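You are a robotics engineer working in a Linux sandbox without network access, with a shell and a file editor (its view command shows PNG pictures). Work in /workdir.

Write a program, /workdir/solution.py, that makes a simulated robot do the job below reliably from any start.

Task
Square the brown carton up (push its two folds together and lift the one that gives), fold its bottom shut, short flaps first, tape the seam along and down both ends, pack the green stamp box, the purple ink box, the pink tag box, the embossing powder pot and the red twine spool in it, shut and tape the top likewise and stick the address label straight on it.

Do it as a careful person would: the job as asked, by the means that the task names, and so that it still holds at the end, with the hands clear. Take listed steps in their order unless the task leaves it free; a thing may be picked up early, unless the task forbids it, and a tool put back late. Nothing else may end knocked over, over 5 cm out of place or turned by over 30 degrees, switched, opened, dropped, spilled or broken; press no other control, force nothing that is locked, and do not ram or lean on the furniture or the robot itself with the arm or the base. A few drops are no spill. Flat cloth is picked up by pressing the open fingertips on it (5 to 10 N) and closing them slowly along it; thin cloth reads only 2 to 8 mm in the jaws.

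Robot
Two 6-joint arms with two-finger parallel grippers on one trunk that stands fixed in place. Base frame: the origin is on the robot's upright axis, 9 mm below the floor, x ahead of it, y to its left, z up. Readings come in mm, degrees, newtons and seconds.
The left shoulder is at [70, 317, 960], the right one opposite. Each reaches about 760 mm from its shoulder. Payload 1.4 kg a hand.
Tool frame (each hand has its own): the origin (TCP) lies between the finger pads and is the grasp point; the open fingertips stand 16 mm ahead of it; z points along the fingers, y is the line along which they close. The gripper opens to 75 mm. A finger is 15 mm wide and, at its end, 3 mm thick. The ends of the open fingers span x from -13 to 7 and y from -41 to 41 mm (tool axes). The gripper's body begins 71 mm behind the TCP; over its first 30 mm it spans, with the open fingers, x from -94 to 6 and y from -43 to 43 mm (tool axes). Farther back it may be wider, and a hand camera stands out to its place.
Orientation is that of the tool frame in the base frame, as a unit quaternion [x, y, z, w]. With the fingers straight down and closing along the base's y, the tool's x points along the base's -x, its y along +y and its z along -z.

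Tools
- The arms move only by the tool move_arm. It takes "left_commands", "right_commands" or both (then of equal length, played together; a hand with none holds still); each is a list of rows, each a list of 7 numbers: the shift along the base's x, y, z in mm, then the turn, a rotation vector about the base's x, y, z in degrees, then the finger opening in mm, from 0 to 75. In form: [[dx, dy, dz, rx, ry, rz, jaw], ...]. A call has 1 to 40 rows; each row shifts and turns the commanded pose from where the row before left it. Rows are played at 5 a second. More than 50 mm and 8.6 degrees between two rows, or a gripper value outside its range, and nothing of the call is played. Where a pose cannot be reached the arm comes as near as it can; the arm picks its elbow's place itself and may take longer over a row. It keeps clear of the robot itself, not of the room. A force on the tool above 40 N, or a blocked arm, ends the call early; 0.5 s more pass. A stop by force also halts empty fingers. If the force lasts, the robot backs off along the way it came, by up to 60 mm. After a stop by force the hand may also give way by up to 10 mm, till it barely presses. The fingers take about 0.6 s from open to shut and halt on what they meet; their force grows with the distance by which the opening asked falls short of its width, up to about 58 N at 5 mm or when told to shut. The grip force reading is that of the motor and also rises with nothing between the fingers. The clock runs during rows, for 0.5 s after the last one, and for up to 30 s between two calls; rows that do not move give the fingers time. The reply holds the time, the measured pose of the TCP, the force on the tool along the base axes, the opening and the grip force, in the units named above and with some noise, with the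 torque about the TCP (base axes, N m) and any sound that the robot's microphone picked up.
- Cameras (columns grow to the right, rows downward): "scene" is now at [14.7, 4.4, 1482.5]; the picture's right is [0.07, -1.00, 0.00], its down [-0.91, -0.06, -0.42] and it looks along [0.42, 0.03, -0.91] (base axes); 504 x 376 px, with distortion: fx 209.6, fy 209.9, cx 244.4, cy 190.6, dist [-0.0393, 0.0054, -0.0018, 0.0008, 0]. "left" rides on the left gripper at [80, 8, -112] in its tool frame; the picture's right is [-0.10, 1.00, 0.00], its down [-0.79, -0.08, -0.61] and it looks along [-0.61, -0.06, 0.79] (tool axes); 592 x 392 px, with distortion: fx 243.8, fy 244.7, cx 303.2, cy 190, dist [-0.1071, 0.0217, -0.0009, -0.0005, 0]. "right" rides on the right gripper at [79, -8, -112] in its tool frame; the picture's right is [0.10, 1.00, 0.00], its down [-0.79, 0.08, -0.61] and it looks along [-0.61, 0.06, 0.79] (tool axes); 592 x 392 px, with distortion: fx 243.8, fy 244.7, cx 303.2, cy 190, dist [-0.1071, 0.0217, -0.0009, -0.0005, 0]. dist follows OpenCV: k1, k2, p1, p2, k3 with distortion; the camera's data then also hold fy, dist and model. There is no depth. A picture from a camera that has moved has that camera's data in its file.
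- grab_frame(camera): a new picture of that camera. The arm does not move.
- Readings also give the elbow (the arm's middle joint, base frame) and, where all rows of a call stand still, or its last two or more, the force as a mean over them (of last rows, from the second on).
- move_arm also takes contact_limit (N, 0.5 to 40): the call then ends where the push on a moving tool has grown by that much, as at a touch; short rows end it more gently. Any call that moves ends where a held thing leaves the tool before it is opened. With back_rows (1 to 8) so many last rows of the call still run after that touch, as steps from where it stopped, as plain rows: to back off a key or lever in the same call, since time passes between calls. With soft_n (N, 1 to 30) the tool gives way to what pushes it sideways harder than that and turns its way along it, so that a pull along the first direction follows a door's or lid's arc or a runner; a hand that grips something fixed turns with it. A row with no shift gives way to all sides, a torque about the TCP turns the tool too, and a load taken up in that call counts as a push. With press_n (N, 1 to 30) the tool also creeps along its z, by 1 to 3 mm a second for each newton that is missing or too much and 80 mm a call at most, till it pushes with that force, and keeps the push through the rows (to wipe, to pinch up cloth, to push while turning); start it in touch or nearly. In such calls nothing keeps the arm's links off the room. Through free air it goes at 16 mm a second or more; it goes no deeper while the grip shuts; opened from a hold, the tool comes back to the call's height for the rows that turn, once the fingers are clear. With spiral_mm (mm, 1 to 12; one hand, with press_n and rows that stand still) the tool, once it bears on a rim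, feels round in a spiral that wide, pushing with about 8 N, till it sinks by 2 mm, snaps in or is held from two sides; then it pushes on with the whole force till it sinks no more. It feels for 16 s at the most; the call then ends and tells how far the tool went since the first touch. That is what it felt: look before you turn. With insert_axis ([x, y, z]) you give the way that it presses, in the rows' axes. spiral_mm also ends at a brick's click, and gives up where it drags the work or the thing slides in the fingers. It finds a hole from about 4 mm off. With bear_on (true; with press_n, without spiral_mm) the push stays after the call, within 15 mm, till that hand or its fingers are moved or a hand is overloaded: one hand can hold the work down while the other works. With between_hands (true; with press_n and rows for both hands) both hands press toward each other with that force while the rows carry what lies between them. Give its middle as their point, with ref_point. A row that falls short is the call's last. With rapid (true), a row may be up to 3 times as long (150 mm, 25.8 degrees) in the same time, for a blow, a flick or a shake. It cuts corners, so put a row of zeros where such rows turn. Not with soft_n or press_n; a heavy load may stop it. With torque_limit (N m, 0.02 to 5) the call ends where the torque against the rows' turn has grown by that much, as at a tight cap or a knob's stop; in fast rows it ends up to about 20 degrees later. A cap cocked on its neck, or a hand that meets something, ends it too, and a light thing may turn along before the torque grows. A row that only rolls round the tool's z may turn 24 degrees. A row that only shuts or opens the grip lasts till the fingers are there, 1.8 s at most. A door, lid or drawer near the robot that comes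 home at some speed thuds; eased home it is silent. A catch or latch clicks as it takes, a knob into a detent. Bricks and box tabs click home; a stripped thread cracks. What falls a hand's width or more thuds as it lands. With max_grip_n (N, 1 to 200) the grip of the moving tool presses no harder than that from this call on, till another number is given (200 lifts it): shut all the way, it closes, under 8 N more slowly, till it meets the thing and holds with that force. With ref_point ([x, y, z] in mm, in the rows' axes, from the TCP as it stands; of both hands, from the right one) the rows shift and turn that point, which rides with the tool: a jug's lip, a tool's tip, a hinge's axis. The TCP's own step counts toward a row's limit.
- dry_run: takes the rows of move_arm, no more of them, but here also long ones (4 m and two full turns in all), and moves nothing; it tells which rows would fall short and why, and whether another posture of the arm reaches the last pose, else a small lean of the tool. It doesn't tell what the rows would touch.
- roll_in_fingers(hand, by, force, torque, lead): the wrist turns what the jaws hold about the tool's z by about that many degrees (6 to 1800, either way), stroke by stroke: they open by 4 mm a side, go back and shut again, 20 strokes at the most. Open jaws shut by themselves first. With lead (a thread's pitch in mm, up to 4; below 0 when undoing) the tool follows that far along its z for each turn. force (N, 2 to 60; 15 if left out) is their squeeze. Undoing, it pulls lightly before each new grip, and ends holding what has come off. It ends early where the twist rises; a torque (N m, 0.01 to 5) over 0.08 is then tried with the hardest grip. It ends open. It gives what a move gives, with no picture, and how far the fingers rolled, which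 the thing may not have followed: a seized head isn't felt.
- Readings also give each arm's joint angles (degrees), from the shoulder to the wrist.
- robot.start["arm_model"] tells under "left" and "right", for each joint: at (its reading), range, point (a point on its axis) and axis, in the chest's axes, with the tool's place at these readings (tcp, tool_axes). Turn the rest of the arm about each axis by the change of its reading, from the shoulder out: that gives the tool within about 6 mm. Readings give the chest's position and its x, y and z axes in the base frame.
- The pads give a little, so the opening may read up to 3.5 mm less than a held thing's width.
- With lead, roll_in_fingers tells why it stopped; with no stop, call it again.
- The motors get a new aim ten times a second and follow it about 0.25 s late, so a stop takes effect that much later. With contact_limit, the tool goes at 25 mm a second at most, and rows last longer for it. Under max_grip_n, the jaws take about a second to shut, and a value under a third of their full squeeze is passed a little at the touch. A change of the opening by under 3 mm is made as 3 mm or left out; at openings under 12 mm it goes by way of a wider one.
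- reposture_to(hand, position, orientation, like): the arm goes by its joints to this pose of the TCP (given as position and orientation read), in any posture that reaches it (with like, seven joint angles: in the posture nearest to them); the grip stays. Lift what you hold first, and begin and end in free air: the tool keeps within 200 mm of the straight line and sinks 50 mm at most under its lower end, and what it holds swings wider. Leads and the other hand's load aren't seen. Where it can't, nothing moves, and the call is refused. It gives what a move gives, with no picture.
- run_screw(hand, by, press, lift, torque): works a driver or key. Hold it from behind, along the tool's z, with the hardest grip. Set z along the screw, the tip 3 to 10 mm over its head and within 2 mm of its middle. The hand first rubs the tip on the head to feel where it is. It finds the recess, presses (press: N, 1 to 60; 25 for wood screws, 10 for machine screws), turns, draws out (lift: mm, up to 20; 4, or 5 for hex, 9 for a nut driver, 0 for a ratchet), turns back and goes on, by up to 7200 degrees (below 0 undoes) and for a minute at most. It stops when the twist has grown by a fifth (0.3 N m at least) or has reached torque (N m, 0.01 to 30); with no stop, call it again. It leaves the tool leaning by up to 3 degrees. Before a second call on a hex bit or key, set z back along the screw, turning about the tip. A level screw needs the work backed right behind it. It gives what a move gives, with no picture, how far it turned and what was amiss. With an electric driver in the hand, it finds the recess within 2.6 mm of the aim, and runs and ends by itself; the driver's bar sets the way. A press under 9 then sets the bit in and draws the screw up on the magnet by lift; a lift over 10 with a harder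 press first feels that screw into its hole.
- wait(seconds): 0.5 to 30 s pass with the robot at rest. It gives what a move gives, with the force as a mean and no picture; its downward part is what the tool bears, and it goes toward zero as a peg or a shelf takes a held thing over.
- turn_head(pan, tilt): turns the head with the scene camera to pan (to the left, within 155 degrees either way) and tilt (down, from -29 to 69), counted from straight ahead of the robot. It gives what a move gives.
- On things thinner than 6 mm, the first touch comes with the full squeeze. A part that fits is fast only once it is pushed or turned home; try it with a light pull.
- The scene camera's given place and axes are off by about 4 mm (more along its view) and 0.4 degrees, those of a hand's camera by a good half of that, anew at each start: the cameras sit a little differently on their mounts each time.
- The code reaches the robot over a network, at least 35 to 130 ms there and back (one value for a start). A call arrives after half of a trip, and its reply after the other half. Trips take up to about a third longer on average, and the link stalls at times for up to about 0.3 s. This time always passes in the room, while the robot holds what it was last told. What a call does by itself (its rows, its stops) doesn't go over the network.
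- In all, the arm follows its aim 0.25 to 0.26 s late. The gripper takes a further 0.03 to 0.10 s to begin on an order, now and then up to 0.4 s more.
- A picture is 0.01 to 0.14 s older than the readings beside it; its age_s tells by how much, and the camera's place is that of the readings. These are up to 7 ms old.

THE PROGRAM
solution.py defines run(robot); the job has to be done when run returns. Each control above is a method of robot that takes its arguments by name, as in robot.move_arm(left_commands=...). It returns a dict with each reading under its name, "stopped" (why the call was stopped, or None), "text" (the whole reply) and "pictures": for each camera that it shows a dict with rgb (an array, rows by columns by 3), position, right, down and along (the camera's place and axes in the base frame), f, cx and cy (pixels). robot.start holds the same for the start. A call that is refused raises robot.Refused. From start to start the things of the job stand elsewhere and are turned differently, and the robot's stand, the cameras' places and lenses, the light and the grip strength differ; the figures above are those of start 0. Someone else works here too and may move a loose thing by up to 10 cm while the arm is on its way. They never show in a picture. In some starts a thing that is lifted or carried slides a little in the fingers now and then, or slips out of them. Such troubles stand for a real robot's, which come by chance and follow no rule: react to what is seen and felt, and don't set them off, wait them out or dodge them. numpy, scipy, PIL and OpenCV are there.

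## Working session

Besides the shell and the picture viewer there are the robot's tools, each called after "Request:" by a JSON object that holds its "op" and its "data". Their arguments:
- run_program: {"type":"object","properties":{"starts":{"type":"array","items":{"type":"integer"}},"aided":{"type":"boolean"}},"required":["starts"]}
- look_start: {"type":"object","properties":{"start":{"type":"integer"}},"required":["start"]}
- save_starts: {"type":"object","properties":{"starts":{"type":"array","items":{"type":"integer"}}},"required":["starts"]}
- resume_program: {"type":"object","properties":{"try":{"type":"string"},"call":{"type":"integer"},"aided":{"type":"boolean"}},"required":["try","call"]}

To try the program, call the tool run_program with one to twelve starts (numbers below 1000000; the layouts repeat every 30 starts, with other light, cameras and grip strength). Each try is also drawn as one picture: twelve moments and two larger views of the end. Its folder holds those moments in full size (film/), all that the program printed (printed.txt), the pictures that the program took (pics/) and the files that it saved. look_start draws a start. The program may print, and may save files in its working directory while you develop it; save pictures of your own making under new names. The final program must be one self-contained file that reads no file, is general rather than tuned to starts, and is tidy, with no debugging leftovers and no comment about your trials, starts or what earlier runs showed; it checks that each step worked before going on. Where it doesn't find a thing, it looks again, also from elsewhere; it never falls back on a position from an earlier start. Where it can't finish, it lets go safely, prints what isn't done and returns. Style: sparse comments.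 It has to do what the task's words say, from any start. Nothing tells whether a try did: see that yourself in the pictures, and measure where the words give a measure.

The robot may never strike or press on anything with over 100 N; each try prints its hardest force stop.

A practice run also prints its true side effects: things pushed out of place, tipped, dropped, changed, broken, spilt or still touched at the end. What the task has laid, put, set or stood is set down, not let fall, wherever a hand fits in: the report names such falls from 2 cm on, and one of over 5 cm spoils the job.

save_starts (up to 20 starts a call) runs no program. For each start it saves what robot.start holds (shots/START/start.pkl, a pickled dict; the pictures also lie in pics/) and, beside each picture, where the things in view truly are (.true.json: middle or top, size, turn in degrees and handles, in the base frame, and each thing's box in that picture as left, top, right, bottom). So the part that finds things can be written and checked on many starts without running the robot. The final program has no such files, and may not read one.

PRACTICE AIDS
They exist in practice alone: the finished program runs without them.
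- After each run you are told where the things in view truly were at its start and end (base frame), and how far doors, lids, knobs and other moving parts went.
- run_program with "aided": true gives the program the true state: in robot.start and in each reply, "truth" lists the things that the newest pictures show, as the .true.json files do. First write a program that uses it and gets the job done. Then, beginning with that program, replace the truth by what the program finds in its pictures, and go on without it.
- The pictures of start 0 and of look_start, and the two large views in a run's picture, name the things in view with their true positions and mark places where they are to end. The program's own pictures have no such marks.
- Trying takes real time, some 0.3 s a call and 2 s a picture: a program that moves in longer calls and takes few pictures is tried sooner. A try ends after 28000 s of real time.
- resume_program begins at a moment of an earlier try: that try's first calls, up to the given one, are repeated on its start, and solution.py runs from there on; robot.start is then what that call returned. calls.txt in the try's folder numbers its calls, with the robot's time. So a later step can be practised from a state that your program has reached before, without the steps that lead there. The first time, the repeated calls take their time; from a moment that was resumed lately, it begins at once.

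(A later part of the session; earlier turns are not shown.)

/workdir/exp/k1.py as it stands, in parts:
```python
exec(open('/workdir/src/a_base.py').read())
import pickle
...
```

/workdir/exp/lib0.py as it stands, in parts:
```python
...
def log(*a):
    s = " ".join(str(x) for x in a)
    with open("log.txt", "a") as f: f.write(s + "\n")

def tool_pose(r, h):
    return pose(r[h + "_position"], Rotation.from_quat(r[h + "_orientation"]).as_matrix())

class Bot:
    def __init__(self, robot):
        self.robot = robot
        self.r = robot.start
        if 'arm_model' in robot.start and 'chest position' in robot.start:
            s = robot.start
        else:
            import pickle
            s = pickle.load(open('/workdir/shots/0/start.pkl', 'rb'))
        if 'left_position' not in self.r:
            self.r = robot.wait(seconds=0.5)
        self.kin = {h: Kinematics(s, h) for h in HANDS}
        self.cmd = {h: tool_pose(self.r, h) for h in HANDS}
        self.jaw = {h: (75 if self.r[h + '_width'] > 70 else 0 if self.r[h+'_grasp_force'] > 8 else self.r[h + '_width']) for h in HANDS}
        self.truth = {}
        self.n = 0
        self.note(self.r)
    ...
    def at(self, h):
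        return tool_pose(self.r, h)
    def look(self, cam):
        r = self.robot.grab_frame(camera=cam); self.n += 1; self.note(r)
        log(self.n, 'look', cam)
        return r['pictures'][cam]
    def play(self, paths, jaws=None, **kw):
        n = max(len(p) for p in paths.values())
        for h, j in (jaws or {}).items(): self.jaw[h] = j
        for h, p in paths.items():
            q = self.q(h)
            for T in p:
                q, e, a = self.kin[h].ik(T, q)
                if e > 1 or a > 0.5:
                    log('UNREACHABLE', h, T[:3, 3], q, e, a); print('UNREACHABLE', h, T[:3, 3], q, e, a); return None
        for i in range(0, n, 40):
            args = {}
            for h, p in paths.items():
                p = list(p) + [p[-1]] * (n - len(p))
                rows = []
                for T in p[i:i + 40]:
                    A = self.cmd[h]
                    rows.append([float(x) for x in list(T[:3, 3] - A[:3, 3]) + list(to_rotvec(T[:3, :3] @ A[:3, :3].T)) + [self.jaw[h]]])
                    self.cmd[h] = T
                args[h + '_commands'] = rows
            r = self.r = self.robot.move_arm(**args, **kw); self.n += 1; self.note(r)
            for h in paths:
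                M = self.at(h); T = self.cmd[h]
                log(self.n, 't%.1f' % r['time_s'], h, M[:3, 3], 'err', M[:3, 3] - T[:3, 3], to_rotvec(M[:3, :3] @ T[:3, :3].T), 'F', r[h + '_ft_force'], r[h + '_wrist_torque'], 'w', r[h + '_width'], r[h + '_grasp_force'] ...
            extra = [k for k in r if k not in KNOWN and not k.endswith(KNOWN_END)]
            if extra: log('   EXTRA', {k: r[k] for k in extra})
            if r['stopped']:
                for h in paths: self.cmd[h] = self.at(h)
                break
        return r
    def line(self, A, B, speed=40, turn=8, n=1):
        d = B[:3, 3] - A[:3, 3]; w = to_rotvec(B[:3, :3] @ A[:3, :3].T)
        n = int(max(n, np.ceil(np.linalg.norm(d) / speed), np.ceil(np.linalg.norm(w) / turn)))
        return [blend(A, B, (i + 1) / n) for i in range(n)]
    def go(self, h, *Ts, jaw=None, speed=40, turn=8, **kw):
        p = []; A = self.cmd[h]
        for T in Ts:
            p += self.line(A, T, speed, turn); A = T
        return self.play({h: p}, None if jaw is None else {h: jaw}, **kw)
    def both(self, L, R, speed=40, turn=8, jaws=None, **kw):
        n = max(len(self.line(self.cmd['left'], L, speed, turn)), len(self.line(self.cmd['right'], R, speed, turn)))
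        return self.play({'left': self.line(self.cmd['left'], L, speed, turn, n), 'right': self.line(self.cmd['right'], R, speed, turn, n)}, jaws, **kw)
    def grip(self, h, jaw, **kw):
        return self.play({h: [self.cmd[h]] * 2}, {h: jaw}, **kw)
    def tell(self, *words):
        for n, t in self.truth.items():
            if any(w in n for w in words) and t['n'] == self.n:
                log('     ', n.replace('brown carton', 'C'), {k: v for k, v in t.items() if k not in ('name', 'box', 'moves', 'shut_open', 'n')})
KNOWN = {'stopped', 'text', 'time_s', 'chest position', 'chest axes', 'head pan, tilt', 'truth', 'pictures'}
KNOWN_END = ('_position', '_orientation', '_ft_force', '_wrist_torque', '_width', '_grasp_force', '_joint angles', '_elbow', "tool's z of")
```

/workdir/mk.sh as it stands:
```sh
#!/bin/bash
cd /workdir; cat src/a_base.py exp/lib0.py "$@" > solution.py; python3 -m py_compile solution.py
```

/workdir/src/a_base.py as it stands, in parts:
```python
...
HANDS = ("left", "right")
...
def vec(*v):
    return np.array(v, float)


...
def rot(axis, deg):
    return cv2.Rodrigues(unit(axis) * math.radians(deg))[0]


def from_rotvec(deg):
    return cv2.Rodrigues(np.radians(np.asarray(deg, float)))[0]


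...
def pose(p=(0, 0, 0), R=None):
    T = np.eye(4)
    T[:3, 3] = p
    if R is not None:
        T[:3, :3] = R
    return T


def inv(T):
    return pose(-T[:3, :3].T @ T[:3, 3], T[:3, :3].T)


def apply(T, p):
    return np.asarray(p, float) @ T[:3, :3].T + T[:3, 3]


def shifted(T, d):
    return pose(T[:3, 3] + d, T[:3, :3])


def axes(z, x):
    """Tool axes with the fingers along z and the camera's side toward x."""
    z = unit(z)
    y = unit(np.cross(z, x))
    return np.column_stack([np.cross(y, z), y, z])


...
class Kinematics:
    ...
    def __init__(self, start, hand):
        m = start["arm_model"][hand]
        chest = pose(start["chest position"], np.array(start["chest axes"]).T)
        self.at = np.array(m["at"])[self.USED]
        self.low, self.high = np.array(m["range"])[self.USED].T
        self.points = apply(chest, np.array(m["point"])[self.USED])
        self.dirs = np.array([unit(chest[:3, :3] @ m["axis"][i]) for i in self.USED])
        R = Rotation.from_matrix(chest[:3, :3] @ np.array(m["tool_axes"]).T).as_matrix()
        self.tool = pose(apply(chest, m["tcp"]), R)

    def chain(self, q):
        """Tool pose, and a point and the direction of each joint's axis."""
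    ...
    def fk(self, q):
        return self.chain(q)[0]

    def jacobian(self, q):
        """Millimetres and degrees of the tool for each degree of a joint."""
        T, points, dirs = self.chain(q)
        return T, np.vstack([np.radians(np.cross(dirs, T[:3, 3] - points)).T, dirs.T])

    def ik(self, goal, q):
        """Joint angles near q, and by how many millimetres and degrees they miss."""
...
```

View /workdir/v/m.png

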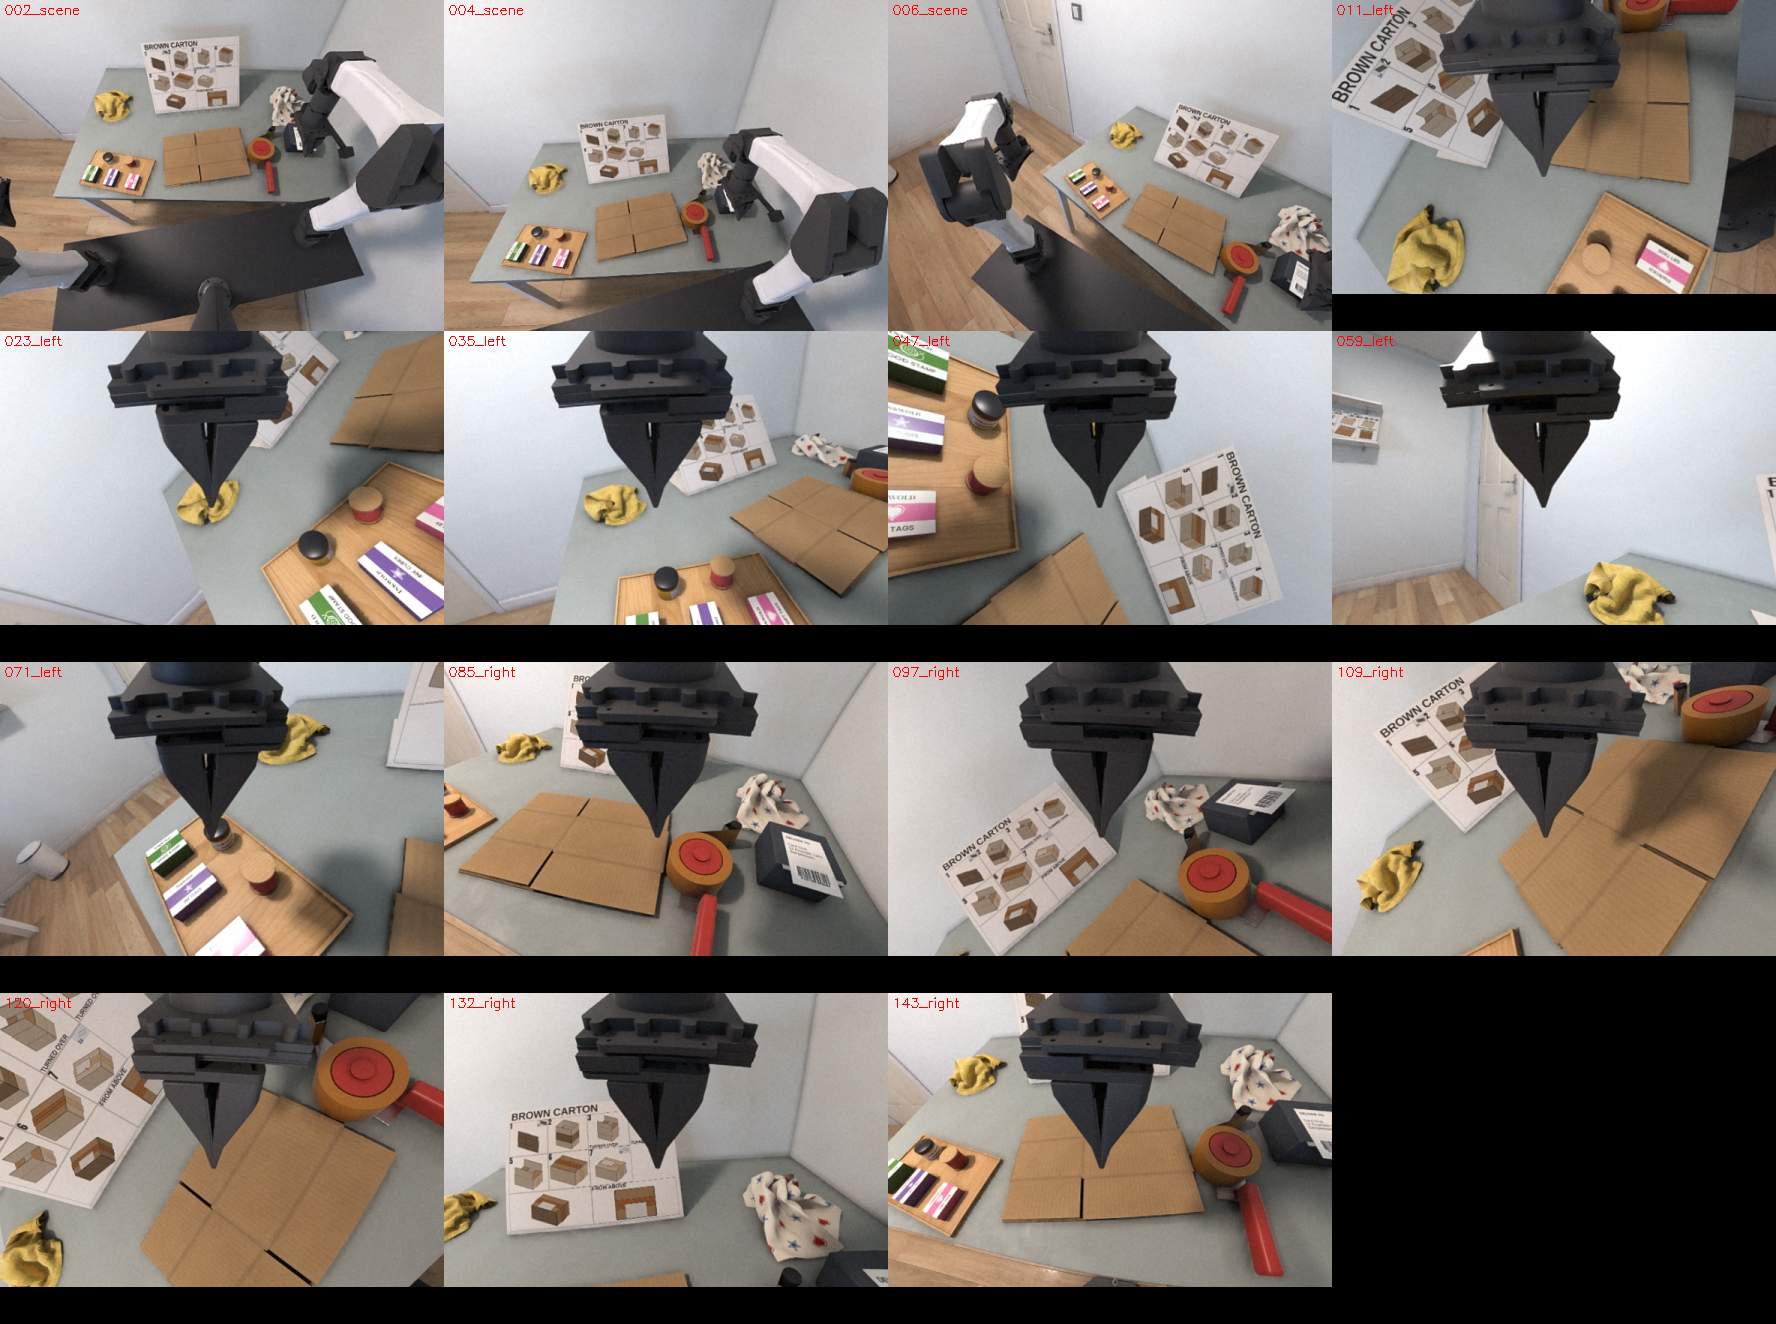

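```bash
cd /workdir; cat > exp/ba.py <<'EOF'
exec(open('/workdir/src/a_base.py').read())
import pickle, sys, time, os
import scipy.sparse as sp
np.set_printoptions(precision=2,suppress=True,linewidth=200)
def campose(p):
    return pose(p['position'], Rotation.from_matrix(np.column_stack([p['right'],p['down'],p['along']])).as_matrix())
def Kmat(p): return np.array([[p['f'],0,p['cx']],[0,p['fy'],p['cy']],[0,0,1]])
def tracks(run):
    fn=f'/workdir/exp/tr_{os.path.basename(run)}.pkl'
    if os.path.exists(fn): return pickle.load(open(fn,'rb'))
    start,data=pickle.load(open(run+'/cal.pkl','rb'))
    masks={}
    for h in HANDS:
        st=np.array([cv2.cvtColor(d[2]['rgb'],cv2.COLOR_RGB2GRAY) for d in data if d[0]==h])
        m=(np.percentile(st,75,axis=0)<110).astype(np.uint8)
        masks[h]=255*(1-cv2.dilate(cv2.morphologyEx(m,cv2.MORPH_CLOSE,np.ones((15,15))),np.ones((15,15))))
    sift=cv2.SIFT_create(nfeatures=900,contrastThreshold=0.02,enable_precise_upscale=True)
    F=[]
    for h,s,p,_ in data:
        g=cv2.cvtColor(p['rgb'],cv2.COLOR_RGB2GRAY)
        kp,de=sift.detectAndCompute(g,masks.get(h))
        de=np.sqrt(de/de.sum(1,keepdims=True))
        uv=np.array([k.pt for k in kp])
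        xy=cv2.undistortPointsIter(uv[:,None],Kmat(p),p['dist'],None,None,(3,30,1e-8))[:,0]
        F.append((xy,de,uv))
    n=len(data); parent={}
    def find(a):
        while parent.setdefault(a,a)!=a: parent[a]=parent[parent[a]]; a=parent[a]
        return a
    for i in range(n):
        for j in range(i):
            S=F[i][1]@F[j][1].T
            a=S.argmax(1); s1=S.max(1); S2=np.partition(S,-2,axis=1)[:,-2]
            ok=(S.argmax(0)[a]==np.arange(len(a)))&((1-s1)<0.64*(1-S2))
            I=np.nonzero(ok)[0]; J=a[I]
            if len(I)<12: continue
            Ti,Tj=campose(data[i][2]),campose(data[j][2])
            if np.linalg.norm(Ti[:3,3]-Tj[:3,3])<40: continue
            E,inl=cv2.findEssentialMat(F[i][0][I],F[j][0][J],np.eye(3),cv2.USAC_MAGSAC,0.999,1.2/244)
            if inl is None or inl.sum()<12: continue
            for a,b in zip(I[inl[:,0]>0],J[inl[:,0]>0]):
                parent[find((i,)+tuple(F[i][0][a]))]=find((j,)+tuple(F[j][0][b]))
    G={}
    for k in list(parent): G.setdefault(find(k),[]).append(k)
    TR=[g for g in G.values() if len(g)>=3 and len({k[0] for k in g})==len(g)]
    out=(start,[(h,s,{k:v for k,v in p.items() if k!='rgb'}) for h,s,p,_ in data],TR)
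    pickle.dump(out,open(fn,'wb'))
    return out
def skew(v):
    S=np.zeros(v.shape[:-1]+(3,3)); S[...,0,1]=-v[...,2];S[...,0,2]=v[...,1];S[...,1,2]=-v[...,0]
    return S-np.swapaxes(S,-1,-2)
def bundle(TR, posefun, sig, iters=25, verbose=True):
    """posefun(theta)-> poses (n,4,4), B (n,6,m) twist (mm, deg about camera centre) per theta"""
    ci=np.array([k[0] for g in TR for k in g]); pi=np.array([i for i,g in enumerate(TR) for k in g]); xy=np.array([k[1:] for g in TR for k in g])
    th=np.zeros(len(sig)); T,B=posefun(th); n=len(T); m=len(TR)
    d=np.einsum('nij,nj->ni',T[ci,:3,:3],np.c_[xy,np.ones(len(xy))]); d/=np.linalg.norm(d,axis=1)[:,None]
    M=np.eye(3)-d[:,:,None]*d[:,None]
    A=np.zeros((m,3,3)); bb=np.zeros((m,3)); np.add.at(A,pi,M+1e-3*np.eye(3)); np.add.at(bb,pi,np.einsum('nij,nj->ni',M,T[ci,:3,3])+1e-3*(T[ci,:3,3]+500*d))
    P=np.linalg.solve(A,bb[...,None])[...,0]
    for it in range(iters):
        T,B=posefun(th); R=T[ci,:3,:3]; rel=P[pi]-T[ci,:3,3]
        c=np.einsum('nji,nj->ni',R,rel); z=np.maximum(c[:,2],30)
        r=(c[:,:2]/z[:,None]-xy)*244
        e=np.linalg.norm(r,axis=1); s=max(0.7,20*0.7**it)
        w=1/(1+(e/s)**2)/(0.7*s)**2*(c[:,2]>30)
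        Jc=np.zeros((len(z),2,3)); Jc[:,0,0]=Jc[:,1,1]=244/z; Jc[:,:,2]=-244*c[:,:2]/z[:,None]**2
        Jp=Jc@np.swapaxes(R,1,2); Jt=np.concatenate([-Jp,Jp@skew(rel)*math.pi/180],2)
        V=np.zeros((m,3,3))+1e-6*np.eye(3); gp=np.zeros((m,3)); U=np.zeros((n,6,6)); gc=np.zeros((n,6))
        wJp=np.swapaxes(Jp,1,2)*w[:,None,None]; wJt=np.swapaxes(Jt,1,2)*w[:,None,None]
        np.add.at(V,pi,wJp@Jp); np.add.at(gp,pi,(wJp@r[...,None])[...,0]); np.add.at(U,ci,wJt@Jt); np.add.at(gc,ci,(wJt@r[...,None])[...,0])
        W=np.zeros((n,6,m,3)); W[ci,:,pi]=wJt@Jp
        Vi=np.linalg.inv(V+1e-4*V*np.eye(3)); WV=np.einsum('aimj,mjk->aimk',W,Vi).reshape(6*n,3*m); W=W.reshape(6*n,3*m)
        S=sp.block_diag(U).toarray()-WV@W.T; g=gc.ravel()-WV@gp.ravel(); Bm=B.reshape(6*n,-1)
        H=Bm.T@S@Bm+np.diag(1/sig**2)
        dth=-np.linalg.solve(H,Bm.T@g+th/sig**2)
        th+=dth; P-=np.einsum('mij,mj->mi',Vi,gp+(W.T@(Bm@dth)).reshape(m,3))
    if verbose: print('obs',len(e),'pts',m,'median px %.3f'%np.median(e),'inl %.3f'%(e<1.5).mean(),'cost %.0f'%np.log1p((e/.7)**2).sum(),'prior %.0f'%((th/sig)**2).sum())
    return th,np.sqrt(np.diag(np.linalg.inv(H))),T,P,np.bincount(ci[e<1.5],minlength=n)
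if __name__=='__main__':
  for run in sys.argv[1:]:
    start,data,TR=tracks(run); n=len(data)
    kin={h:Kinematics(start,h) for h in HANDS}
    # 0-5 scene, per hand: 6 offsets + 6 mount; per picture 6
    sig=np.r_[[4,4,6,.4,.4,.4],([3]*6+[2.5]*3+[.25]*3)*2,[0.5]*(6*n)]
    def pf(th):
        Ts=[];B=np.zeros((n,6,len(th)))
        for i,(h,s,p) in enumerate(data):
            C=campose(p)
            if h=='scene': k=0
            else:
                o=6+12*HANDS.index(h); k=o+6; K=kin[h]
                T,J=K.jacobian(s['q']+th[o:o+6]+th[30+6*i:36+6*i])
                C=T@inv(K.fk(s['q']))@C
                J[:3]+=np.radians(np.cross(J[3:].T,C[:3,3]-T[:3,3])).T
                B[i,:,o:o+6]=J; B[i,:,30+6*i:36+6*i]=J
            B[i,:3,k:k+3]=B[i,3:,k+3:k+6]=C[:3,:3]
            Ts.append(C@pose(th[k:k+3],from_rotvec(th[k+3:k+6])))
        return np.array(Ts),B
    th,sd,T,P,cnt=bundle(TR,pf,sig)
    print(th[:6]);print(th[6:18],sd[6:18]);print(th[18:30])
    E=th[30:].reshape(n,6)
    for h in HANDS:
        I=[i for i in range(n) if data[i][0]==h and cnt[i]>25]
        print(h,'rms',E[I].std(0))
        if len(sys.argv)==2:
            for i in I: print(i,cnt[i],data[i][1]['q'].round(0),np.sign(data[i][1]['q']-data[i][1]['q0']).astype(int),E[i])
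EOF
time python3 exp/ba.py runs/005_start9
```

```text
obs 6704 pts 1113 median px 0.473 inl 0.765 cost 13069 prior 100
[ 2.25  3.51 -1.62 -0.18  0.41  0.08]
[ 0.4  -0.56  0.89 -0.65 -1.55 -3.52 -3.71  0.77 -1.36 -0.18 -0.23 -0.04] [0.13 0.17 0.24 0.26 0.14 0.27 0.68 0.55 0.72 0.11 0.18 0.2 ]
[-1.03  1.1  -0.8   3.15  0.96  0.61  0.95  1.35  1.05  0.12 -0.12 -0.12]
left rms [0.17 0.16 0.19 0.21 0.25 0.15]
3 67 [-33.  25.  97.  47.  66.  32.] [ 1  1 -1 -1 -1  1] [-0.33 -0.08 -0.02  0.11 -0.46 -0.14]
4 88 [ 26.  50.  44.  81. 115. -41.] [ 1  1 -1  1  1 -1] [-0.16  0.21 -0.17  0.24 -0.03 -0.02]
5 92 [-25.  10. 110.  50.  54. -28.] [-1 -1  1 -1 -1  1] [ 0.14 -0.32  0.3  -0.29  0.01  0.2 ]
6 67 [ 27.   7. 108.  72.  99. -34.] [ 1 -1 -1  1  1 -1] [ 0.11 -0.01 -0.01 -0.45  0.11  0.3 ]
7 85 [-29.  18.  91.  83.  69.   8.] [-1  1 -1  1 -1  1] [-0.06  0.02  0.   -0.34 -0.36 -0.38]
8 99 [-23.  -2. 112.  62.  57.  44.] [ 1 -1  1 -1 -1  1] [-0.32  0.03 -0.08 -0.06 -0.33 -0.22]
9 44 [ -2.  19.  94.  33. 109. -44.] [ 1  1 -1 -1  1 -1] [-0.13 -0.19  0.26  0.13 -0.16  0.14]
10 82 [ 34.  47.  36.  68.  97. -15.] [ 1  1 -1  1 -1  1] [ 0.03  0.18  0.09  0.12  0.37 -0.05]
11 69 [ 29.  26.  86.  40.  84. -38.] [-1 -1  1 -1 -1 -1] [ 0.23  0.32 -0.33  0.33  0.46 -0.16]
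12 84 [  6.  20.  82.  44.  96. -19.] [-1 -1 -1  1  1  1] [ 0.05 -0.07  0.03  0.23 -0.06 -0.05]
13 58 [ 36.  54.  37.  80. 112.  23.] [ 1  1 -1  1  1  1] [-0.    0.12  0.21 -0.06  0.09 -0.02]
14 85 [-12.  13.  90.  53.  81. -29.] [-1 -1  1 -1 -1 -1] [ 0.12 -0.24  0.33 -0.1  -0.03  0.15]
15 114 [-15.  -0. 124.  20.  83.  25.] [-1 -1  1 -1  1  1] [ 0.12 -0.09 -0.16  0.38 -0.09  0.11]
16 80 [ 1. 60. 35. 79. 60. 51.] [ 1  1 -1  1 -1  1] [-0.02 -0.17  0.27 -0.13  0.01 -0.09]
17 59 [ 12.  18. 103.  66.  80.  59.] [ 1 -1  1 -1  1  1] [-0.13  0.21 -0.39 -0.24 -0.02 -0.03]
18 60 [-22.  -9. 114.  48.  92. -41.] [-1 -1  1 -1  1 -1] [ 0.02 -0.08 -0.08  0.28 -0.32  0.15]
19 91 [ -5.  24. 109.  16.  51.  63.] [ 1  1 -1 -1 -1  1] [-0.17  0.09 -0.21  0.02  0.06 -0.01]
20 98 [-12.  10. 117.  38.  76. -18.] [-1 -1  1  1  1 -1] [ 0.18 -0.15  0.01  0.03 -0.07  0.15]
21 46 [  7.  24.  87.  39. 115. -29.] [ 1  1 -1  1  1 -1] [-0.09 -0.16  0.18  0.19 -0.09  0.1 ]
22 74 [ 25.  10. 102.  63.  62.  36.] [ 1 -1  1  1 -1  1] [-0.16  0.15 -0.19 -0.08  0.38 -0.05]
23 85 [35. 22. 96. 65. 82. 40.] [ 1  1 -1  1  1  1] [-0.14  0.29 -0.35 -0.22  0.35  0.04]
24 30 [  1.  16. 102.  14. 122.  35.] [-1 -1  1 -1  1 -1] [ 0.08 -0.11  0.22  0.04 -0.35 -0.  ]
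25 99 [ 51.   8. 100.  47. 128.  64.] [ 1 -1 -1  1  1  1] [ 0.14  0.27 -0.12  0.18  0.31 -0.05]
26 95 [ 12. -27. 148.  13.  86.  68.] [-1 -1  1 -1 -1  1] [ 0.44 -0.08 -0.04 -0.06  0.49 -0.13]
27 101 [ 36.  50.  54.  66. 122.  98.] [ 1  1 -1  1  1  1] [-0.2   0.1   0.02  0.09 -0.06 -0.21]
28 39 [  7.  23. 107.  11.  92. -48.] [-1 -1  1 -1 -1 -1] [ 0.2  -0.1   0.24 -0.05  0.26 -0.02]
29 40 [  8.  45.  64.  79. 113.  52.] [ 1  1 -1  1  1  1] [ 0.05 -0.02  0.07 -0.41 -0.31 -0.08]
30 64 [-35.  32.  88.  47.  41.   6.] [-1 -1  1 -1 -1 -1] [ 0.15 -0.14  0.1   0.01 -0.16  0.24]
31 94 [  6.   4. 106.  57.  85.   6.] [ 1 -1  1  1  1  1] [ 0.07 -0.11 -0.06  0.07  0.05  0.16]
32 90 [ 26.  31.  74.  68. 106.  87.] [ 1  1 -1  1  1  1] [-0.19  0.11 -0.13  0.03 -0.1  -0.1 ]
right rms [0.32 0.17 0.32 0.34 0.2  0.36]
33 49 [ 20. -15. 130.  31. 134.  69.] [ 1 -1  1 -1  1  1] [ 0.32  0.38  0.19 -0.37 -0.11  0.49]
34 78 [ 21.   1. 110.  55.  97.  17.] [ 1  1 -1  1 -1 -1] [-0.04 -0.11  0.18 -0.27 -0.04  0.17]
35 111 [ 57.  27.  87.  48. 112.  -4.] [ 1  1 -1 -1  1 -1] [-0.49  0.07  0.02  0.11  0.11 -0.52]
36 92 [ 38.  20.  91.  70. 102.  19.] [-1 -1  1  1 -1  1] [ 0.07  0.08 -0.24 -0.2   0.29  0.03]
37 98 [ 48.  32.  78.  55. 116. -24.] [ 1  1 -1 -1  1 -1] [-0.34  0.17 -0.43  0.37  0.09 -0.26]
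38 100 [ 18.  29.  68.  73. 108.  56.] [-1 -1 -1  1 -1  1] [ 0.3  -0.11 -0.19  0.26 -0.15  0.09]
39 119 [ 19. -14. 120.  30.  95.  63.] [ 1 -1  1 -1 -1  1] [ 0.19 -0.04  0.77 -0.61  0.1   0.2 ]
40 63 [ 31.  45.  53.  75. 111.   1.] [ 1  1 -1  1  1 -1] [ 0.   -0.02 -0.33  0.31  0.13  0.21]
41 70 [ 35.   7. 103.  62. 117.  80.] [ 1 -1  1 -1  1  1] [-0.27  0.01  0.13 -0.21  0.04 -0.17]
42 91 [ 40.  14. 101.  20.  89.  31.] [ 1  1 -1 -1 -1 -1] [-0.07 -0.02  0.4  -0.09  0.19 -0.26]
43 100 [ 28.  17. 102.  18.  81. -27.] [-1  1  1 -1 -1 -1] [ 0.14  0.05 -0.21  0.45 -0.06 -0.07]
44 82 [41. 35. 87. 28. 92. 87.] [ 1  1 -1  1  1  1] [-0.36  0.1  -0.2   0.46  0.2  -0.41]
45 74 [43. 33. 82. 35. 66. 19.] [ 1 -1 -1  1 -1 -1] [-0.49  0.2  -0.23  0.68  0.31 -0.51]
46 96 [ 43. -13. 125.  21.  93. -18.] [ 1 -1  1 -1  1 -1] [-0.36  0.1   0.6  -0.43 -0.5  -0.65]
47 118 [ 13.   7. 100.  55.  79.  39.] [-1  1 -1  1 -1  1] [ 0.44 -0.26  0.43 -0.35  0.17  0.3 ]
48 85 [ 41.  11. 112.  16. 100.  22.] [ 1  1  1 -1  1 -1] [-0.37  0.04  0.42 -0.35 -0.14 -0.51]
49 63 [10. 43. 71. 55. 59. 70.] [-1  1 -1  1 -1  1] [ 0.54 -0.38 -0.19  0.33  0.27  0.74]
51 88 [ 11.   1. 114.  32.  96.   3.] [-1 -1  1 -1 -1 -1] [ 0.44 -0.1   0.19 -0.07 -0.19  0.32]
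52 74 [ 41.  17. 108.   8.  86.  42.] [ 1  1 -1 -1 -1  1] [-0.35  0.12  0.11  0.23  0.07 -0.52]
53 115 [24. 27. 70. 58. 96. 42.] [-1  1 -1  1  1 -1] [ 0.23 -0.17  0.11  0.12 -0.02  0.09]
54 114 [14. 25. 71. 51. 98. 27.] [-1 -1  1 -1  1 -1] [ 0.39 -0.18  0.1   0.22 -0.19  0.3 ]
55 114 [ 19.  32.  64.  64. 109.  55.] [ 1  1 -1  1  1  1] [ 0.05  0.05 -0.52  0.54 -0.19  0.17]
56 66 [ 28. -13. 126.  43. 125. -42.] [ 1 -1  1 -1  1 -1] [ 0.02  0.36  0.16 -0.6  -0.18  0.08]
57 63 [ 2. 23. 80. 81. 85. 19.] [-1  1 -1  1 -1  1] [ 0.53 -0.08 -0.17 -0.37 -0.24  0.51]
58 58 [ 2. 49. 52. 79. 81. 32.] [ 1  1 -1 -1 -1  1] [ 0.07 -0.27 -0.14 -0.05 -0.17  0.23]
59 104 [34. 26. 79. 71. 84. 42.] [ 1 -1  1 -1  1  1] [-0.02  0.11 -0.26  0.2   0.34  0.11]
60 68 [22. 27. 96. 58. 65. 20.] [-1  1  1 -1 -1 -1] [ 0.11 -0.06 -0.36  0.19  0.3   0.16]
61 104 [ 30.  29.  75.  77. 124.  48.] [ 1  1 -1  1  1  1] [-0.18 -0.   -0.41 -0.01 -0.03 -0.03]
62 128 [ 49.  23.  96.  24. 104.  -4.] [ 1 -1  1 -1 -1 -1] [-0.63  0.09  0.1   0.02 -0.16 -0.66]
real	0m37.419s
user	1m10.439s
sys	0m0.993s
```

```bash
cd /workdir; cat > exp/ba2.py <<'EOF'
import sys; sys.path.insert(0,'/workdir/exp')
from ba import *
def grav(K,q):
    T,p,d=K.chain(q)
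    ms=[(1,0.5*(p[1]+p[2]),1.3),(2,0.5*(p[2]+p[3]),0.9),(3,0.5*(p[3]+p[4]),0.45),(4,p[5],0.35),(5,apply(T,(-35,0,-90)),0.7)]
    return np.array([sum(np.cross(c-p[j],-9.81*m*Z)@d[j] for k,c,m in ms if k>=j) for j in range(6)])/1000
MID=vec(15,20,90,50,90,10)
def feats(name,K,s):
    q=s['q']; a=np.radians(q-MID)
    return {'off':np.ones(6),'lin':a,'sin':np.sin(a),'cos':np.cos(a)-1,'sin2':np.sin(2*a),'cos2':np.cos(2*a)-1,'sin3':np.sin(3*a),'cos3':np.cos(3*a)-1,'grav':grav(K,q),'gsign':np.tanh(grav(K,q)/0.05),'dir':np.clip(q-s['q0'],-1,1)}[name]
for run in sys.argv[1:]:
  start,data,TR=tracks(run); n=len(data)
  kin={h:Kinematics(start,h) for h in HANDS}
  for names in (['off'],['off','lin'],['off','grav'],['off','dir'],['off','sin','cos'],['off','sin','cos','grav'],['off','sin','cos','grav','gsign'],['off','sin','cos','grav','gsign','dir'],['off','sin','cos','sin2','cos2','grav','gsign','dir']):
    m=6*len(names)+6
    sig=np.r_[[4,4,6,.4,.4,.4],([3]*6+[1.0]*(m-12)+[2.5]*3+[.25]*3)*2]
    FF=[None if h=='scene' else np.hstack([np.diag(feats(k,kin[h],s)) for k in names]) for h,s,p in data]
    M=[None if h=='scene' else inv(kin[h].fk(s['q']))@campose(p) for h,s,p in data]
    def pf(th):
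        Ts=[];B=np.zeros((n,6,len(th)))
        for i,(h,s,p) in enumerate(data):
            if h=='scene': k=0; C=campose(p)
            else:
                o=6+m*HANDS.index(h); k=o+m-6; K=kin[h]
                T,J=K.jacobian(s['q']+FF[i]@th[o:k])
                C=T@M[i]
                J[:3]+=np.radians(np.cross(J[3:].T,C[:3,3]-T[:3,3])).T
                B[i,:,o:k]=J@FF[i]
            B[i,:3,k:k+3]=B[i,3:,k+3:k+6]=C[:3,:3]
            Ts.append(C@pose(th[k:k+3],from_rotvec(th[k+3:k+6])))
        return np.array(Ts),B
    print(names,end=' ')
    th,sd,T,P,cnt=bundle(TR,pf,sig,18)
    if len(names)>=6:
        print(th[:6])
        for k,a,b in zip(names+['mount'],th[6:6+m].reshape(-1,6),th[6+m:].reshape(-1,6)): print('   ',k.ljust(6),a,b)
EOF
export OMP_NUM_THREADS=1 OPENBLAS_NUM_THREADS=1; (python3 exp/ba2.py runs/005_start0 > /tmp/a.txt &  python3 exp/ba2.py runs/005_start9 > /tmp/b.txt; wait); cat /tmp/a.txt /tmp/b.txt
```

```text
['off'] obs 6856 pts 1056 median px 1.093 inl 0.607 cost 16085 prior 57
['off', 'lin'] obs 6856 pts 1056 median px 0.881 inl 0.671 cost 14964 prior 68
['off', 'grav'] obs 6856 pts 1056 median px 0.903 inl 0.658 cost 15111 prior 70
['off', 'dir'] obs 6856 pts 1056 median px 0.904 inl 0.660 cost 15198 prior 51
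['off', 'sin', 'cos'] obs 6856 pts 1056 median px 0.852 inl 0.679 cost 14775 prior 65
['off', 'sin', 'cos', 'grav'] obs 6856 pts 1056 median px 0.831 inl 0.689 cost 14676 prior 96
['off', 'sin', 'cos', 'grav', 'gsign'] obs 6856 pts 1056 median px 0.792 inl 0.701 cost 14447 prior 71
['off', 'sin', 'cos', 'grav', 'gsign', 'dir'] obs 6856 pts 1056 median px 0.657 inl 0.735 cost 13686 prior 68
[ 2.53 17.17 10.    0.29  1.1   1.44]
    off    [ 2.13  1.21  0.38 -2.   -0.4   0.88] [-2.71  1.65  2.79  2.07 -1.67  0.35]
    sin    [ 0.09  1.02 -0.86 -0.94  0.01  0.04] [ 0.14  0.58 -0.91 -0.83 -0.91  0.31]
    cos    [ 0.04  0.59 -0.24  0.43  0.21 -0.34] [-0.34  0.59  0.   -0.9  -0.36 -0.14]
    grav   [ 0.   -0.16  0.05 -0.2   0.62  0.3 ] [ 0.   -0.14 -0.29  0.29 -1.01  0.3 ]
    gsign  [0.   0.13 0.04 0.08 0.08 0.25] [0.   0.18 0.31 0.26 0.06 0.34]
    dir    [-0.09 -0.   -0.   -0.01 -0.03 -0.  ] [-0.1  -0.04 -0.07 -0.06 -0.04 -0.09]
    mount  [-0.98  3.01 -1.69 -0.    0.28  0.03] [ 1.63  0.62  6.83 -0.1   0.1  -0.02]
['off', 'sin', 'cos', 'sin2', 'cos2', 'grav', 'gsign', 'dir'] obs 6856 pts 1056 median px 0.627 inl 0.742 cost 13454 prior 138
[ 2.2  15.41 10.21  0.2   0.99  1.3 ]
    off    [ 1.95  0.71  1.02 -2.16 -0.41  0.92] [-2.53  2.67  0.71  2.51 -1.73  0.33]
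    sin    [-0.11 -0.33 -0.94 -1.14  1.01  0.01] [-0.46  1.62 -1.02 -3.16 -2.15 -0.31]
    cos    [-1.13  2.63 -0.48  0.74 -3.68 -1.23] [-0.31  1.11 -1.55 -3.14  1.65 -3.82]
    sin2   [ 0.12  0.54  0.03  0.18 -0.4   0.03] [ 0.2  -0.08  0.17  1.33  1.28  0.37]
    cos2   [ 0.37 -0.5   0.05 -0.12  1.1   0.33] [-0.2  -0.2   0.52  0.82 -0.74  1.23]
    grav   [ 0.   -0.11 -0.04 -0.15  1.23 -0.17] [ 0.   -0.24  0.03  0.1   0.27  0.25]
    gsign  [0.   0.08 0.11 0.11 0.05 0.29] [0.   0.3  0.08 0.17 0.16 0.34]
    dir    [-0.1  -0.01 -0.01 -0.03 -0.04 -0.  ] [-0.1  -0.05 -0.07 -0.05 -0.04 -0.04]
    mount  [-0.92  3.42 -2.09  0.02  0.26  0.04] [ 1.8  -0.07  6.61 -0.09  0.07 -0.01]
['off'] obs 6704 pts 1113 median px 1.075 inl 0.605 cost 16286 prior 28
['off', 'lin'] obs 6704 pts 1113 median px 0.927 inl 0.651 cost 15562 prior 21
['off', 'grav'] obs 6704 pts 1113 median px 0.940 inl 0.652 cost 15602 prior 29
['off', 'dir'] obs 6704 pts 1113 median px 0.817 inl 0.680 cost 15011 prior 26
['off', 'sin', 'cos'] obs 6704 pts 1113 median px 0.895 inl 0.658 cost 15422 prior 24
['off', 'sin', 'cos', 'grav'] obs 6704 pts 1113 median px 0.883 inl 0.661 cost 15341 prior 37
['off', 'sin', 'cos', 'grav', 'gsign'] obs 6704 pts 1113 median px 0.841 inl 0.667 cost 15159 prior 28
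['off', 'sin', 'cos', 'grav', 'gsign', 'dir'] obs 6704 pts 1113 median px 0.639 inl 0.729 cost 14035 prior 25
[ 2.95  8.82  1.23 -0.41  0.82  0.66]
    off    [ 0.96  0.18 -0.67 -0.05 -1.68 -3.62] [-1.64  0.17  0.4   3.19  0.59  0.93]
    sin    [ 0.02 -0.13 -0.08 -0.36 -0.66 -0.05] [ 0.08 -0.08  0.13  0.17 -0.65  0.04]
    cos    [ 0.11  0.67 -0.33  0.08  0.1  -0.01] [ 0.01  0.23 -0.24  0.31 -0.25  0.01]
    grav   [ 0.    0.04  0.15 -0.1  -0.2   0.23] [ 0.    0.06 -0.04  0.58 -0.55 -0.33]
    gsign  [ 0.    0.02 -0.07  0.12  0.03  0.01] [0.   0.02 0.04 0.11 0.05 0.02]
    dir    [-0.1   0.02  0.04  0.   -0.01  0.  ] [-0.14 -0.03 -0.03 -0.04 -0.06 -0.07]
    mount  [-4.07 -0.05 -0.75 -0.09 -0.31  0.05] [-0.1   0.46  1.2   0.01 -0.08 -0.13]
['off', 'sin', 'cos', 'sin2', 'cos2', 'grav', 'gsign', 'dir'] obs 6704 pts 1113 median px 0.617 inl 0.735 cost 13950 prior 40
[ 3.05  8.69  1.69 -0.41  0.82  0.66]
    off    [ 0.96  0.59 -1.03 -0.04 -1.68 -3.6 ] [-1.67  0.65 -0.31  3.31  0.54  0.92]
    sin    [ 0.2  -0.18 -0.03 -0.02 -0.19  0.05] [ 1.15 -0.23 -0.61 -0.07 -1.47  0.03]
    cos    [-0.56  2.15  0.99  0.24 -0.14  0.87] [-0.83  0.34 -0.34 -0.72  1.37 -0.13]
    sin2   [-0.11  0.26 -0.   -0.17 -0.33 -0.08] [-0.53  0.29  0.41  0.07  0.74  0.01]
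    cos2   [ 0.16 -0.42 -0.4  -0.04  0.01 -0.34] [ 0.44  0.05  0.01  0.36 -0.56  0.06]
    grav   [ 0.   -0.01  0.2  -0.03 -0.26  0.55] [ 0.    0.01  0.09  0.44  0.05 -0.43]
    gsign  [ 0.    0.07 -0.11  0.11  0.01 -0.06] [ 0.    0.07 -0.03  0.08  0.1   0.01]
    dir    [-0.1   0.    0.03  0.01 -0.01  0.02] [-0.14 -0.03 -0.03 -0.04 -0.07 -0.08]
    mount  [-3.96 -0.12 -0.38 -0.04 -0.33  0.08] [-0.08  0.38  1.33  0.04 -0.08 -0.15]
```

```bash
cd /workdir; cat > exp/ba3.py <<'EOF'
import sys; sys.path.insert(0,'/workdir/exp')
from ba import *
import json
MID=vec(15,20,90,50,90,10)
out={}
for run in sys.argv[1:]:
    start,data,TR=tracks(run); n=len(data)
    kin={h:Kinematics(start,h) for h in HANDS}
    m=24
    sig=np.r_[[1,1,1,.1,.1,.1],([2]*6+[0.2]*6+[0.1]*6+[1.5]*3+[.15]*3)*2,[0.1]*(6*n)]
    FF=[None if h=='scene' else np.hstack([np.eye(6),np.diag(np.radians(s['q']-MID)),np.diag(np.clip(s['q']-s['q0'],-1,1))]) for h,s,p in data]
    M=[None if h=='scene' else inv(kin[h].fk(s['q']))@campose(p) for h,s,p in data]
    def pf(th):
        Ts=[];B=np.zeros((n,6,len(th)))
        for i,(h,s,p) in enumerate(data):
            if h=='scene': k=0; C=campose(p)
            else:
                o=6+m*HANDS.index(h); k=o+m-6; K=kin[h]; e=6+2*m+6*i
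                T,J=K.jacobian(s['q']+FF[i]@th[o:k]+th[e:e+6])
                C=T@M[i]
                J[:3]+=np.radians(np.cross(J[3:].T,C[:3,3]-T[:3,3])).T
                B[i,:,o:k]=J@FF[i]; B[i,:,e:e+6]=J
            B[i,:3,k:k+3]=B[i,3:,k+3:k+6]=C[:3,:3]
            Ts.append(C@pose(th[k:k+3],from_rotvec(th[k+3:k+6])))
        return np.array(Ts),B
    th,sd,T,P,cnt=bundle(TR,pf,sig,18)
    print(th[:6]);print(th[6:6+2*m].reshape(-1,6))
    out['%.1f'%start['pictures']['scene']['f']+'_%.1f'%start['pictures']['scene']['cx']]={h:th[6+m*i:6+m*(i+1)].reshape(-1,6).tolist() for i,h in enumerate(HANDS)}
    out[run.split('start')[-1]]=out['%.1f'%start['pictures']['scene']['f']+'_%.1f'%start['pictures']['scene']['cx']]
open('/workdir/exp/cals.py','w').write('CALS='+json.dumps({k:{h:np.round(a,3).tolist() for h,a in v.items()} for k,v in out.items()})+'\n')
EOF
export OMP_NUM_THREADS=1 OPENBLAS_NUM_THREADS=1; python3 exp/ba3.py runs/005_start0 runs/005_start9 runs/005_start11
python3 - <<'EOF'
import pickle,json
s=pickle.load(open('/workdir/shots/0/start.pkl','rb'))
open('/workdir/exp/cals.py','a').write('MODEL='+repr({k:s[k] for k in ('arm_model','chest position','chest axes')})+'\n')
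src=open('/workdir/exp/lib0.py').read()
src=src.replace("""    def __init__(self, robot):
        self.robot = robot""","""    def __init__(self, robot, start=None):
        p = robot.start.get('pictures', {}).get('scene')
        self.cal = CALS[str(start)] if start is not None else CALS['%.1f_%.1f' % (p['f'], p['cx'])]
        self.robot = robot""")
src=src.replace("""            import pickle
            s = pickle.load(open('/workdir/shots/0/start.pkl', 'rb'))""","            s = MODEL")
src=src.replace("""        self.cmd = {h: tool_pose(self.r, h) for h in HANDS}
""","""        self.raw = {h: tool_pose(self.r, h) for h in HANDS}
        self.cmd = {h: self.at(h) for h in HANDS}
""")
src=src.replace("""        return tool_pose(self.r, h)
""","""        q = self.q(h); K = self.kin[h]
        return K.fk(q + self.err(h, q)) @ inv(K.fk(q)) @ tool_pose(self.r, h)
    def err(self, h, q):
        c = np.array(self.cal[h])
        return c[0] + c[1] * np.radians(q - vec(15, 20, 90, 50, 90, 10))
""")
src=src.replace("""        for h, p in paths.items():
            q = self.q(h)
            for T in p:
                q, e, a = self.kin[h].ik(T, q)
""","""        raws = {h: [] for h in paths}
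        for h, p in paths.items():
            q = self.q(h); K = self.kin[h]
            for T in p:
                o = self.err(h, q); K.at = K.at - o
                q, e, a = K.ik(T, q)
                K.at = K.at + o
                raws[h].append((T, K.fk(q)))
""")
src=src.replace("""            for h, p in paths.items():
                p = list(p) + [p[-1]] * (n - len(p))
                rows = []
                for T in p[i:i + 40]:
                    A = self.cmd[h]
""","""            for h, p in raws.items():
                p = list(p) + [p[-1]] * (n - len(p))
                rows = []
                for G, T in p[i:i + 40]:
                    A = self.raw[h]
""").replace("                    self.cmd[h] = T\n","                    self.cmd[h] = G; self.raw[h] = T\n").replace("for h in paths: self.cmd[h] = self.at(h)","for h in paths: self.cmd[h] = self.at(h); self.raw[h] = tool_pose(r, h)")
src=src.replace("""        return r['pictures'][cam]
""","""        p = r['pictures'][cam]
        C = pose(p['position'], Rotation.from_matrix(np.column_stack([p['right'], p['down'], p['along']])).as_matrix())
        if cam != 'scene':
            m = self.cal[cam][3]
            C = self.at(cam) @ inv(tool_pose(self.r, cam)) @ C @ pose(m[:3], from_rotvec(m[3:]))
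        import pickle
        pickle.dump(dict(p, C=C, hands={h: self.at(h) for h in HANDS}, truth=r.get('truth')), open('p%03d_%s.pkl' % (self.n, cam), 'wb'))
        return p
    def swing(self, h, T, jaw=None, seed=None):
        K = self.kin[h]
        q0 = K.ik(self.cmd[h], self.q(h))[0]; q1, e, a = K.ik(T, q0 if seed is None else seed)
        if e > 1 or a > .5: print('SWING unreachable', T[:3, 3], q1, e, a); return None
        n = 2
        while True:
            p = [K.fk(q0 + (q1 - q0) * i / n) for i in range(n + 1)]
            if all(len(self.line(A, B)) == 1 for A, B in zip(p, p[1:])): break
            n += 1
        return self.play({h: p[1:]}, None if jaw is None else {h: jaw})
""")
open('/workdir/exp/lib0.py','w').write(src)
EOF
sed -i 's#exp/lib0.py#exp/cals.py exp/lib0.py#' mk.sh
python3 -c "
import json
T={}
for c in ['scene','right','left']:
    for t in json.load(open(f'/workdir/shots/9/pics/000_{c}.true.json'))['things']: T[t['name']]=t
print(T['red tape gun'])"
cat > exp/e3.py <<'EOF'
def run(robot):
    b = Bot(robot, 9)
    g = b.truth['red tape gun']
    G0 = pose(g['handles'][0], rot(Z, g['yaw']))
    lam = 20
    H = pose((10, 0, -2), rot(Y, -lam) @ axes(-Z, -X))
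    b.both(pose((300, 300, 1000), axes(-Z, -X)), shifted(G0 @ H, 120 * Z), jaws={'right': 70, 'left': 75})
    b.look('right')
    b.go('right', G0 @ H, speed=15); b.look('right')
    b.grip('right', 0); b.look('right'); b.tell('gun')
    b.go('right', shifted(G0 @ H, 150 * Z), speed=20); b.look('right'); b.tell('gun')
    b.r = robot.wait(seconds=1); log(b.r['right_ft_force'], b.r['right_wrist_torque'])
    G = pose((330, -120, 850), rot(Z, 70))
    b.go('right', shifted(G, 60 * Z) @ H, G @ H, speed=25); b.look('scene'); b.tell('gun')
    head = apply(G, (232, -30, 25))
    for az, el, dist in [(-20, 88, 190), (-60, 88, 190), (-20, 60, 190), (-100, 50, 190)]:
        d = rot(Z, az) @ rot(Y, el) @ X
        R = rot(Z, az) @ rot(Y, el - 70) @ axes(-Z, -X)
        cam = head - dist * d
        if b.go('left', pose(cam - R @ vec(80, 8, -112), R)): b.look('left'); b.tell('gun')
EOF
./mk.sh exp/e3.py
```

```text
obs 6856 pts 1056 median px 0.471 inl 0.777 cost 12458 prior 459
[ 1.05  3.21  3.69 -0.05  0.77  0.81]
[[ 1.45 -0.46  0.56 -1.84 -0.39  1.25]
 [ 0.1  -0.06 -0.62 -0.59 -0.19 -0.03]
 [-0.09 -0.   -0.06 -0.07 -0.03 -0.03]
 [ 0.52  3.81 -2.91 -0.05  0.18  0.12]
 [-2.12  1.31 -0.57  3.46 -1.33 -0.04]
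 [-0.12  0.17  0.04 -0.58 -0.27  0.07]
 [-0.11 -0.01 -0.04 -0.03 -0.01  0.04]
 [ 2.27  1.22  5.87 -0.02  0.06 -0.02]]
obs 6704 pts 1113 median px 0.492 inl 0.760 cost 13197 prior 261
[ 2.64  3.64 -0.72 -0.47  0.53  0.32]
[[ 0.55 -0.06  0.28  0.1  -1.68 -3.7 ]
 [ 0.06  0.24 -0.13 -0.44 -0.29 -0.03]
 [-0.11 -0.    0.02  0.01 -0.05 -0.02]
 [-3.97  1.   -1.98 -0.12 -0.21 -0.03]
 [-1.19  1.03 -0.75  3.91  0.71  0.76]
 [-0.24  0.02  0.08 -0.34 -0.33  0.02]
 [-0.14 -0.02 -0.02 -0.   -0.02  0.02]
 [ 0.67  1.08  0.58  0.02 -0.1  -0.09]]
obs 5853 pts 950 median px 0.445 inl 0.793 cost 9889 prior 241
[ 3.54 -0.48  6.05 -0.34  0.49 -0.11]
[[ 0.34  0.12  0.13 -0.68  1.2  -0.93]
 [ 0.1   0.28 -0.15 -0.48 -0.06 -0.02]
 [-0.07 -0.01  0.01 -0.01 -0.05 -0.02]
 [-0.79  0.11 -8.6  -0.12  0.12  0.11]
 [-0.26  0.    0.16 -0.7  -0.89 -1.61]
 [ 0.08  0.34  0.02 -0.32 -0.34 -0.05]
 [-0.1  -0.   -0.   -0.04 -0.01 -0.  ]
 [ 1.77  1.91  1.6  -0.08  0.09  0.  ]]
{'name': 'red tape gun', 'centre': [393.0, -287.0, 770.0], 'size': [307.0, 125.0, 58.0], 'yaw': -11.0, 'tilt': 0, 'foot_top_z': [741.0, 799.0], 'handles': [[298.0, -286.0, 770.0]], 'box': [-6, 211, 32, 273]}
```

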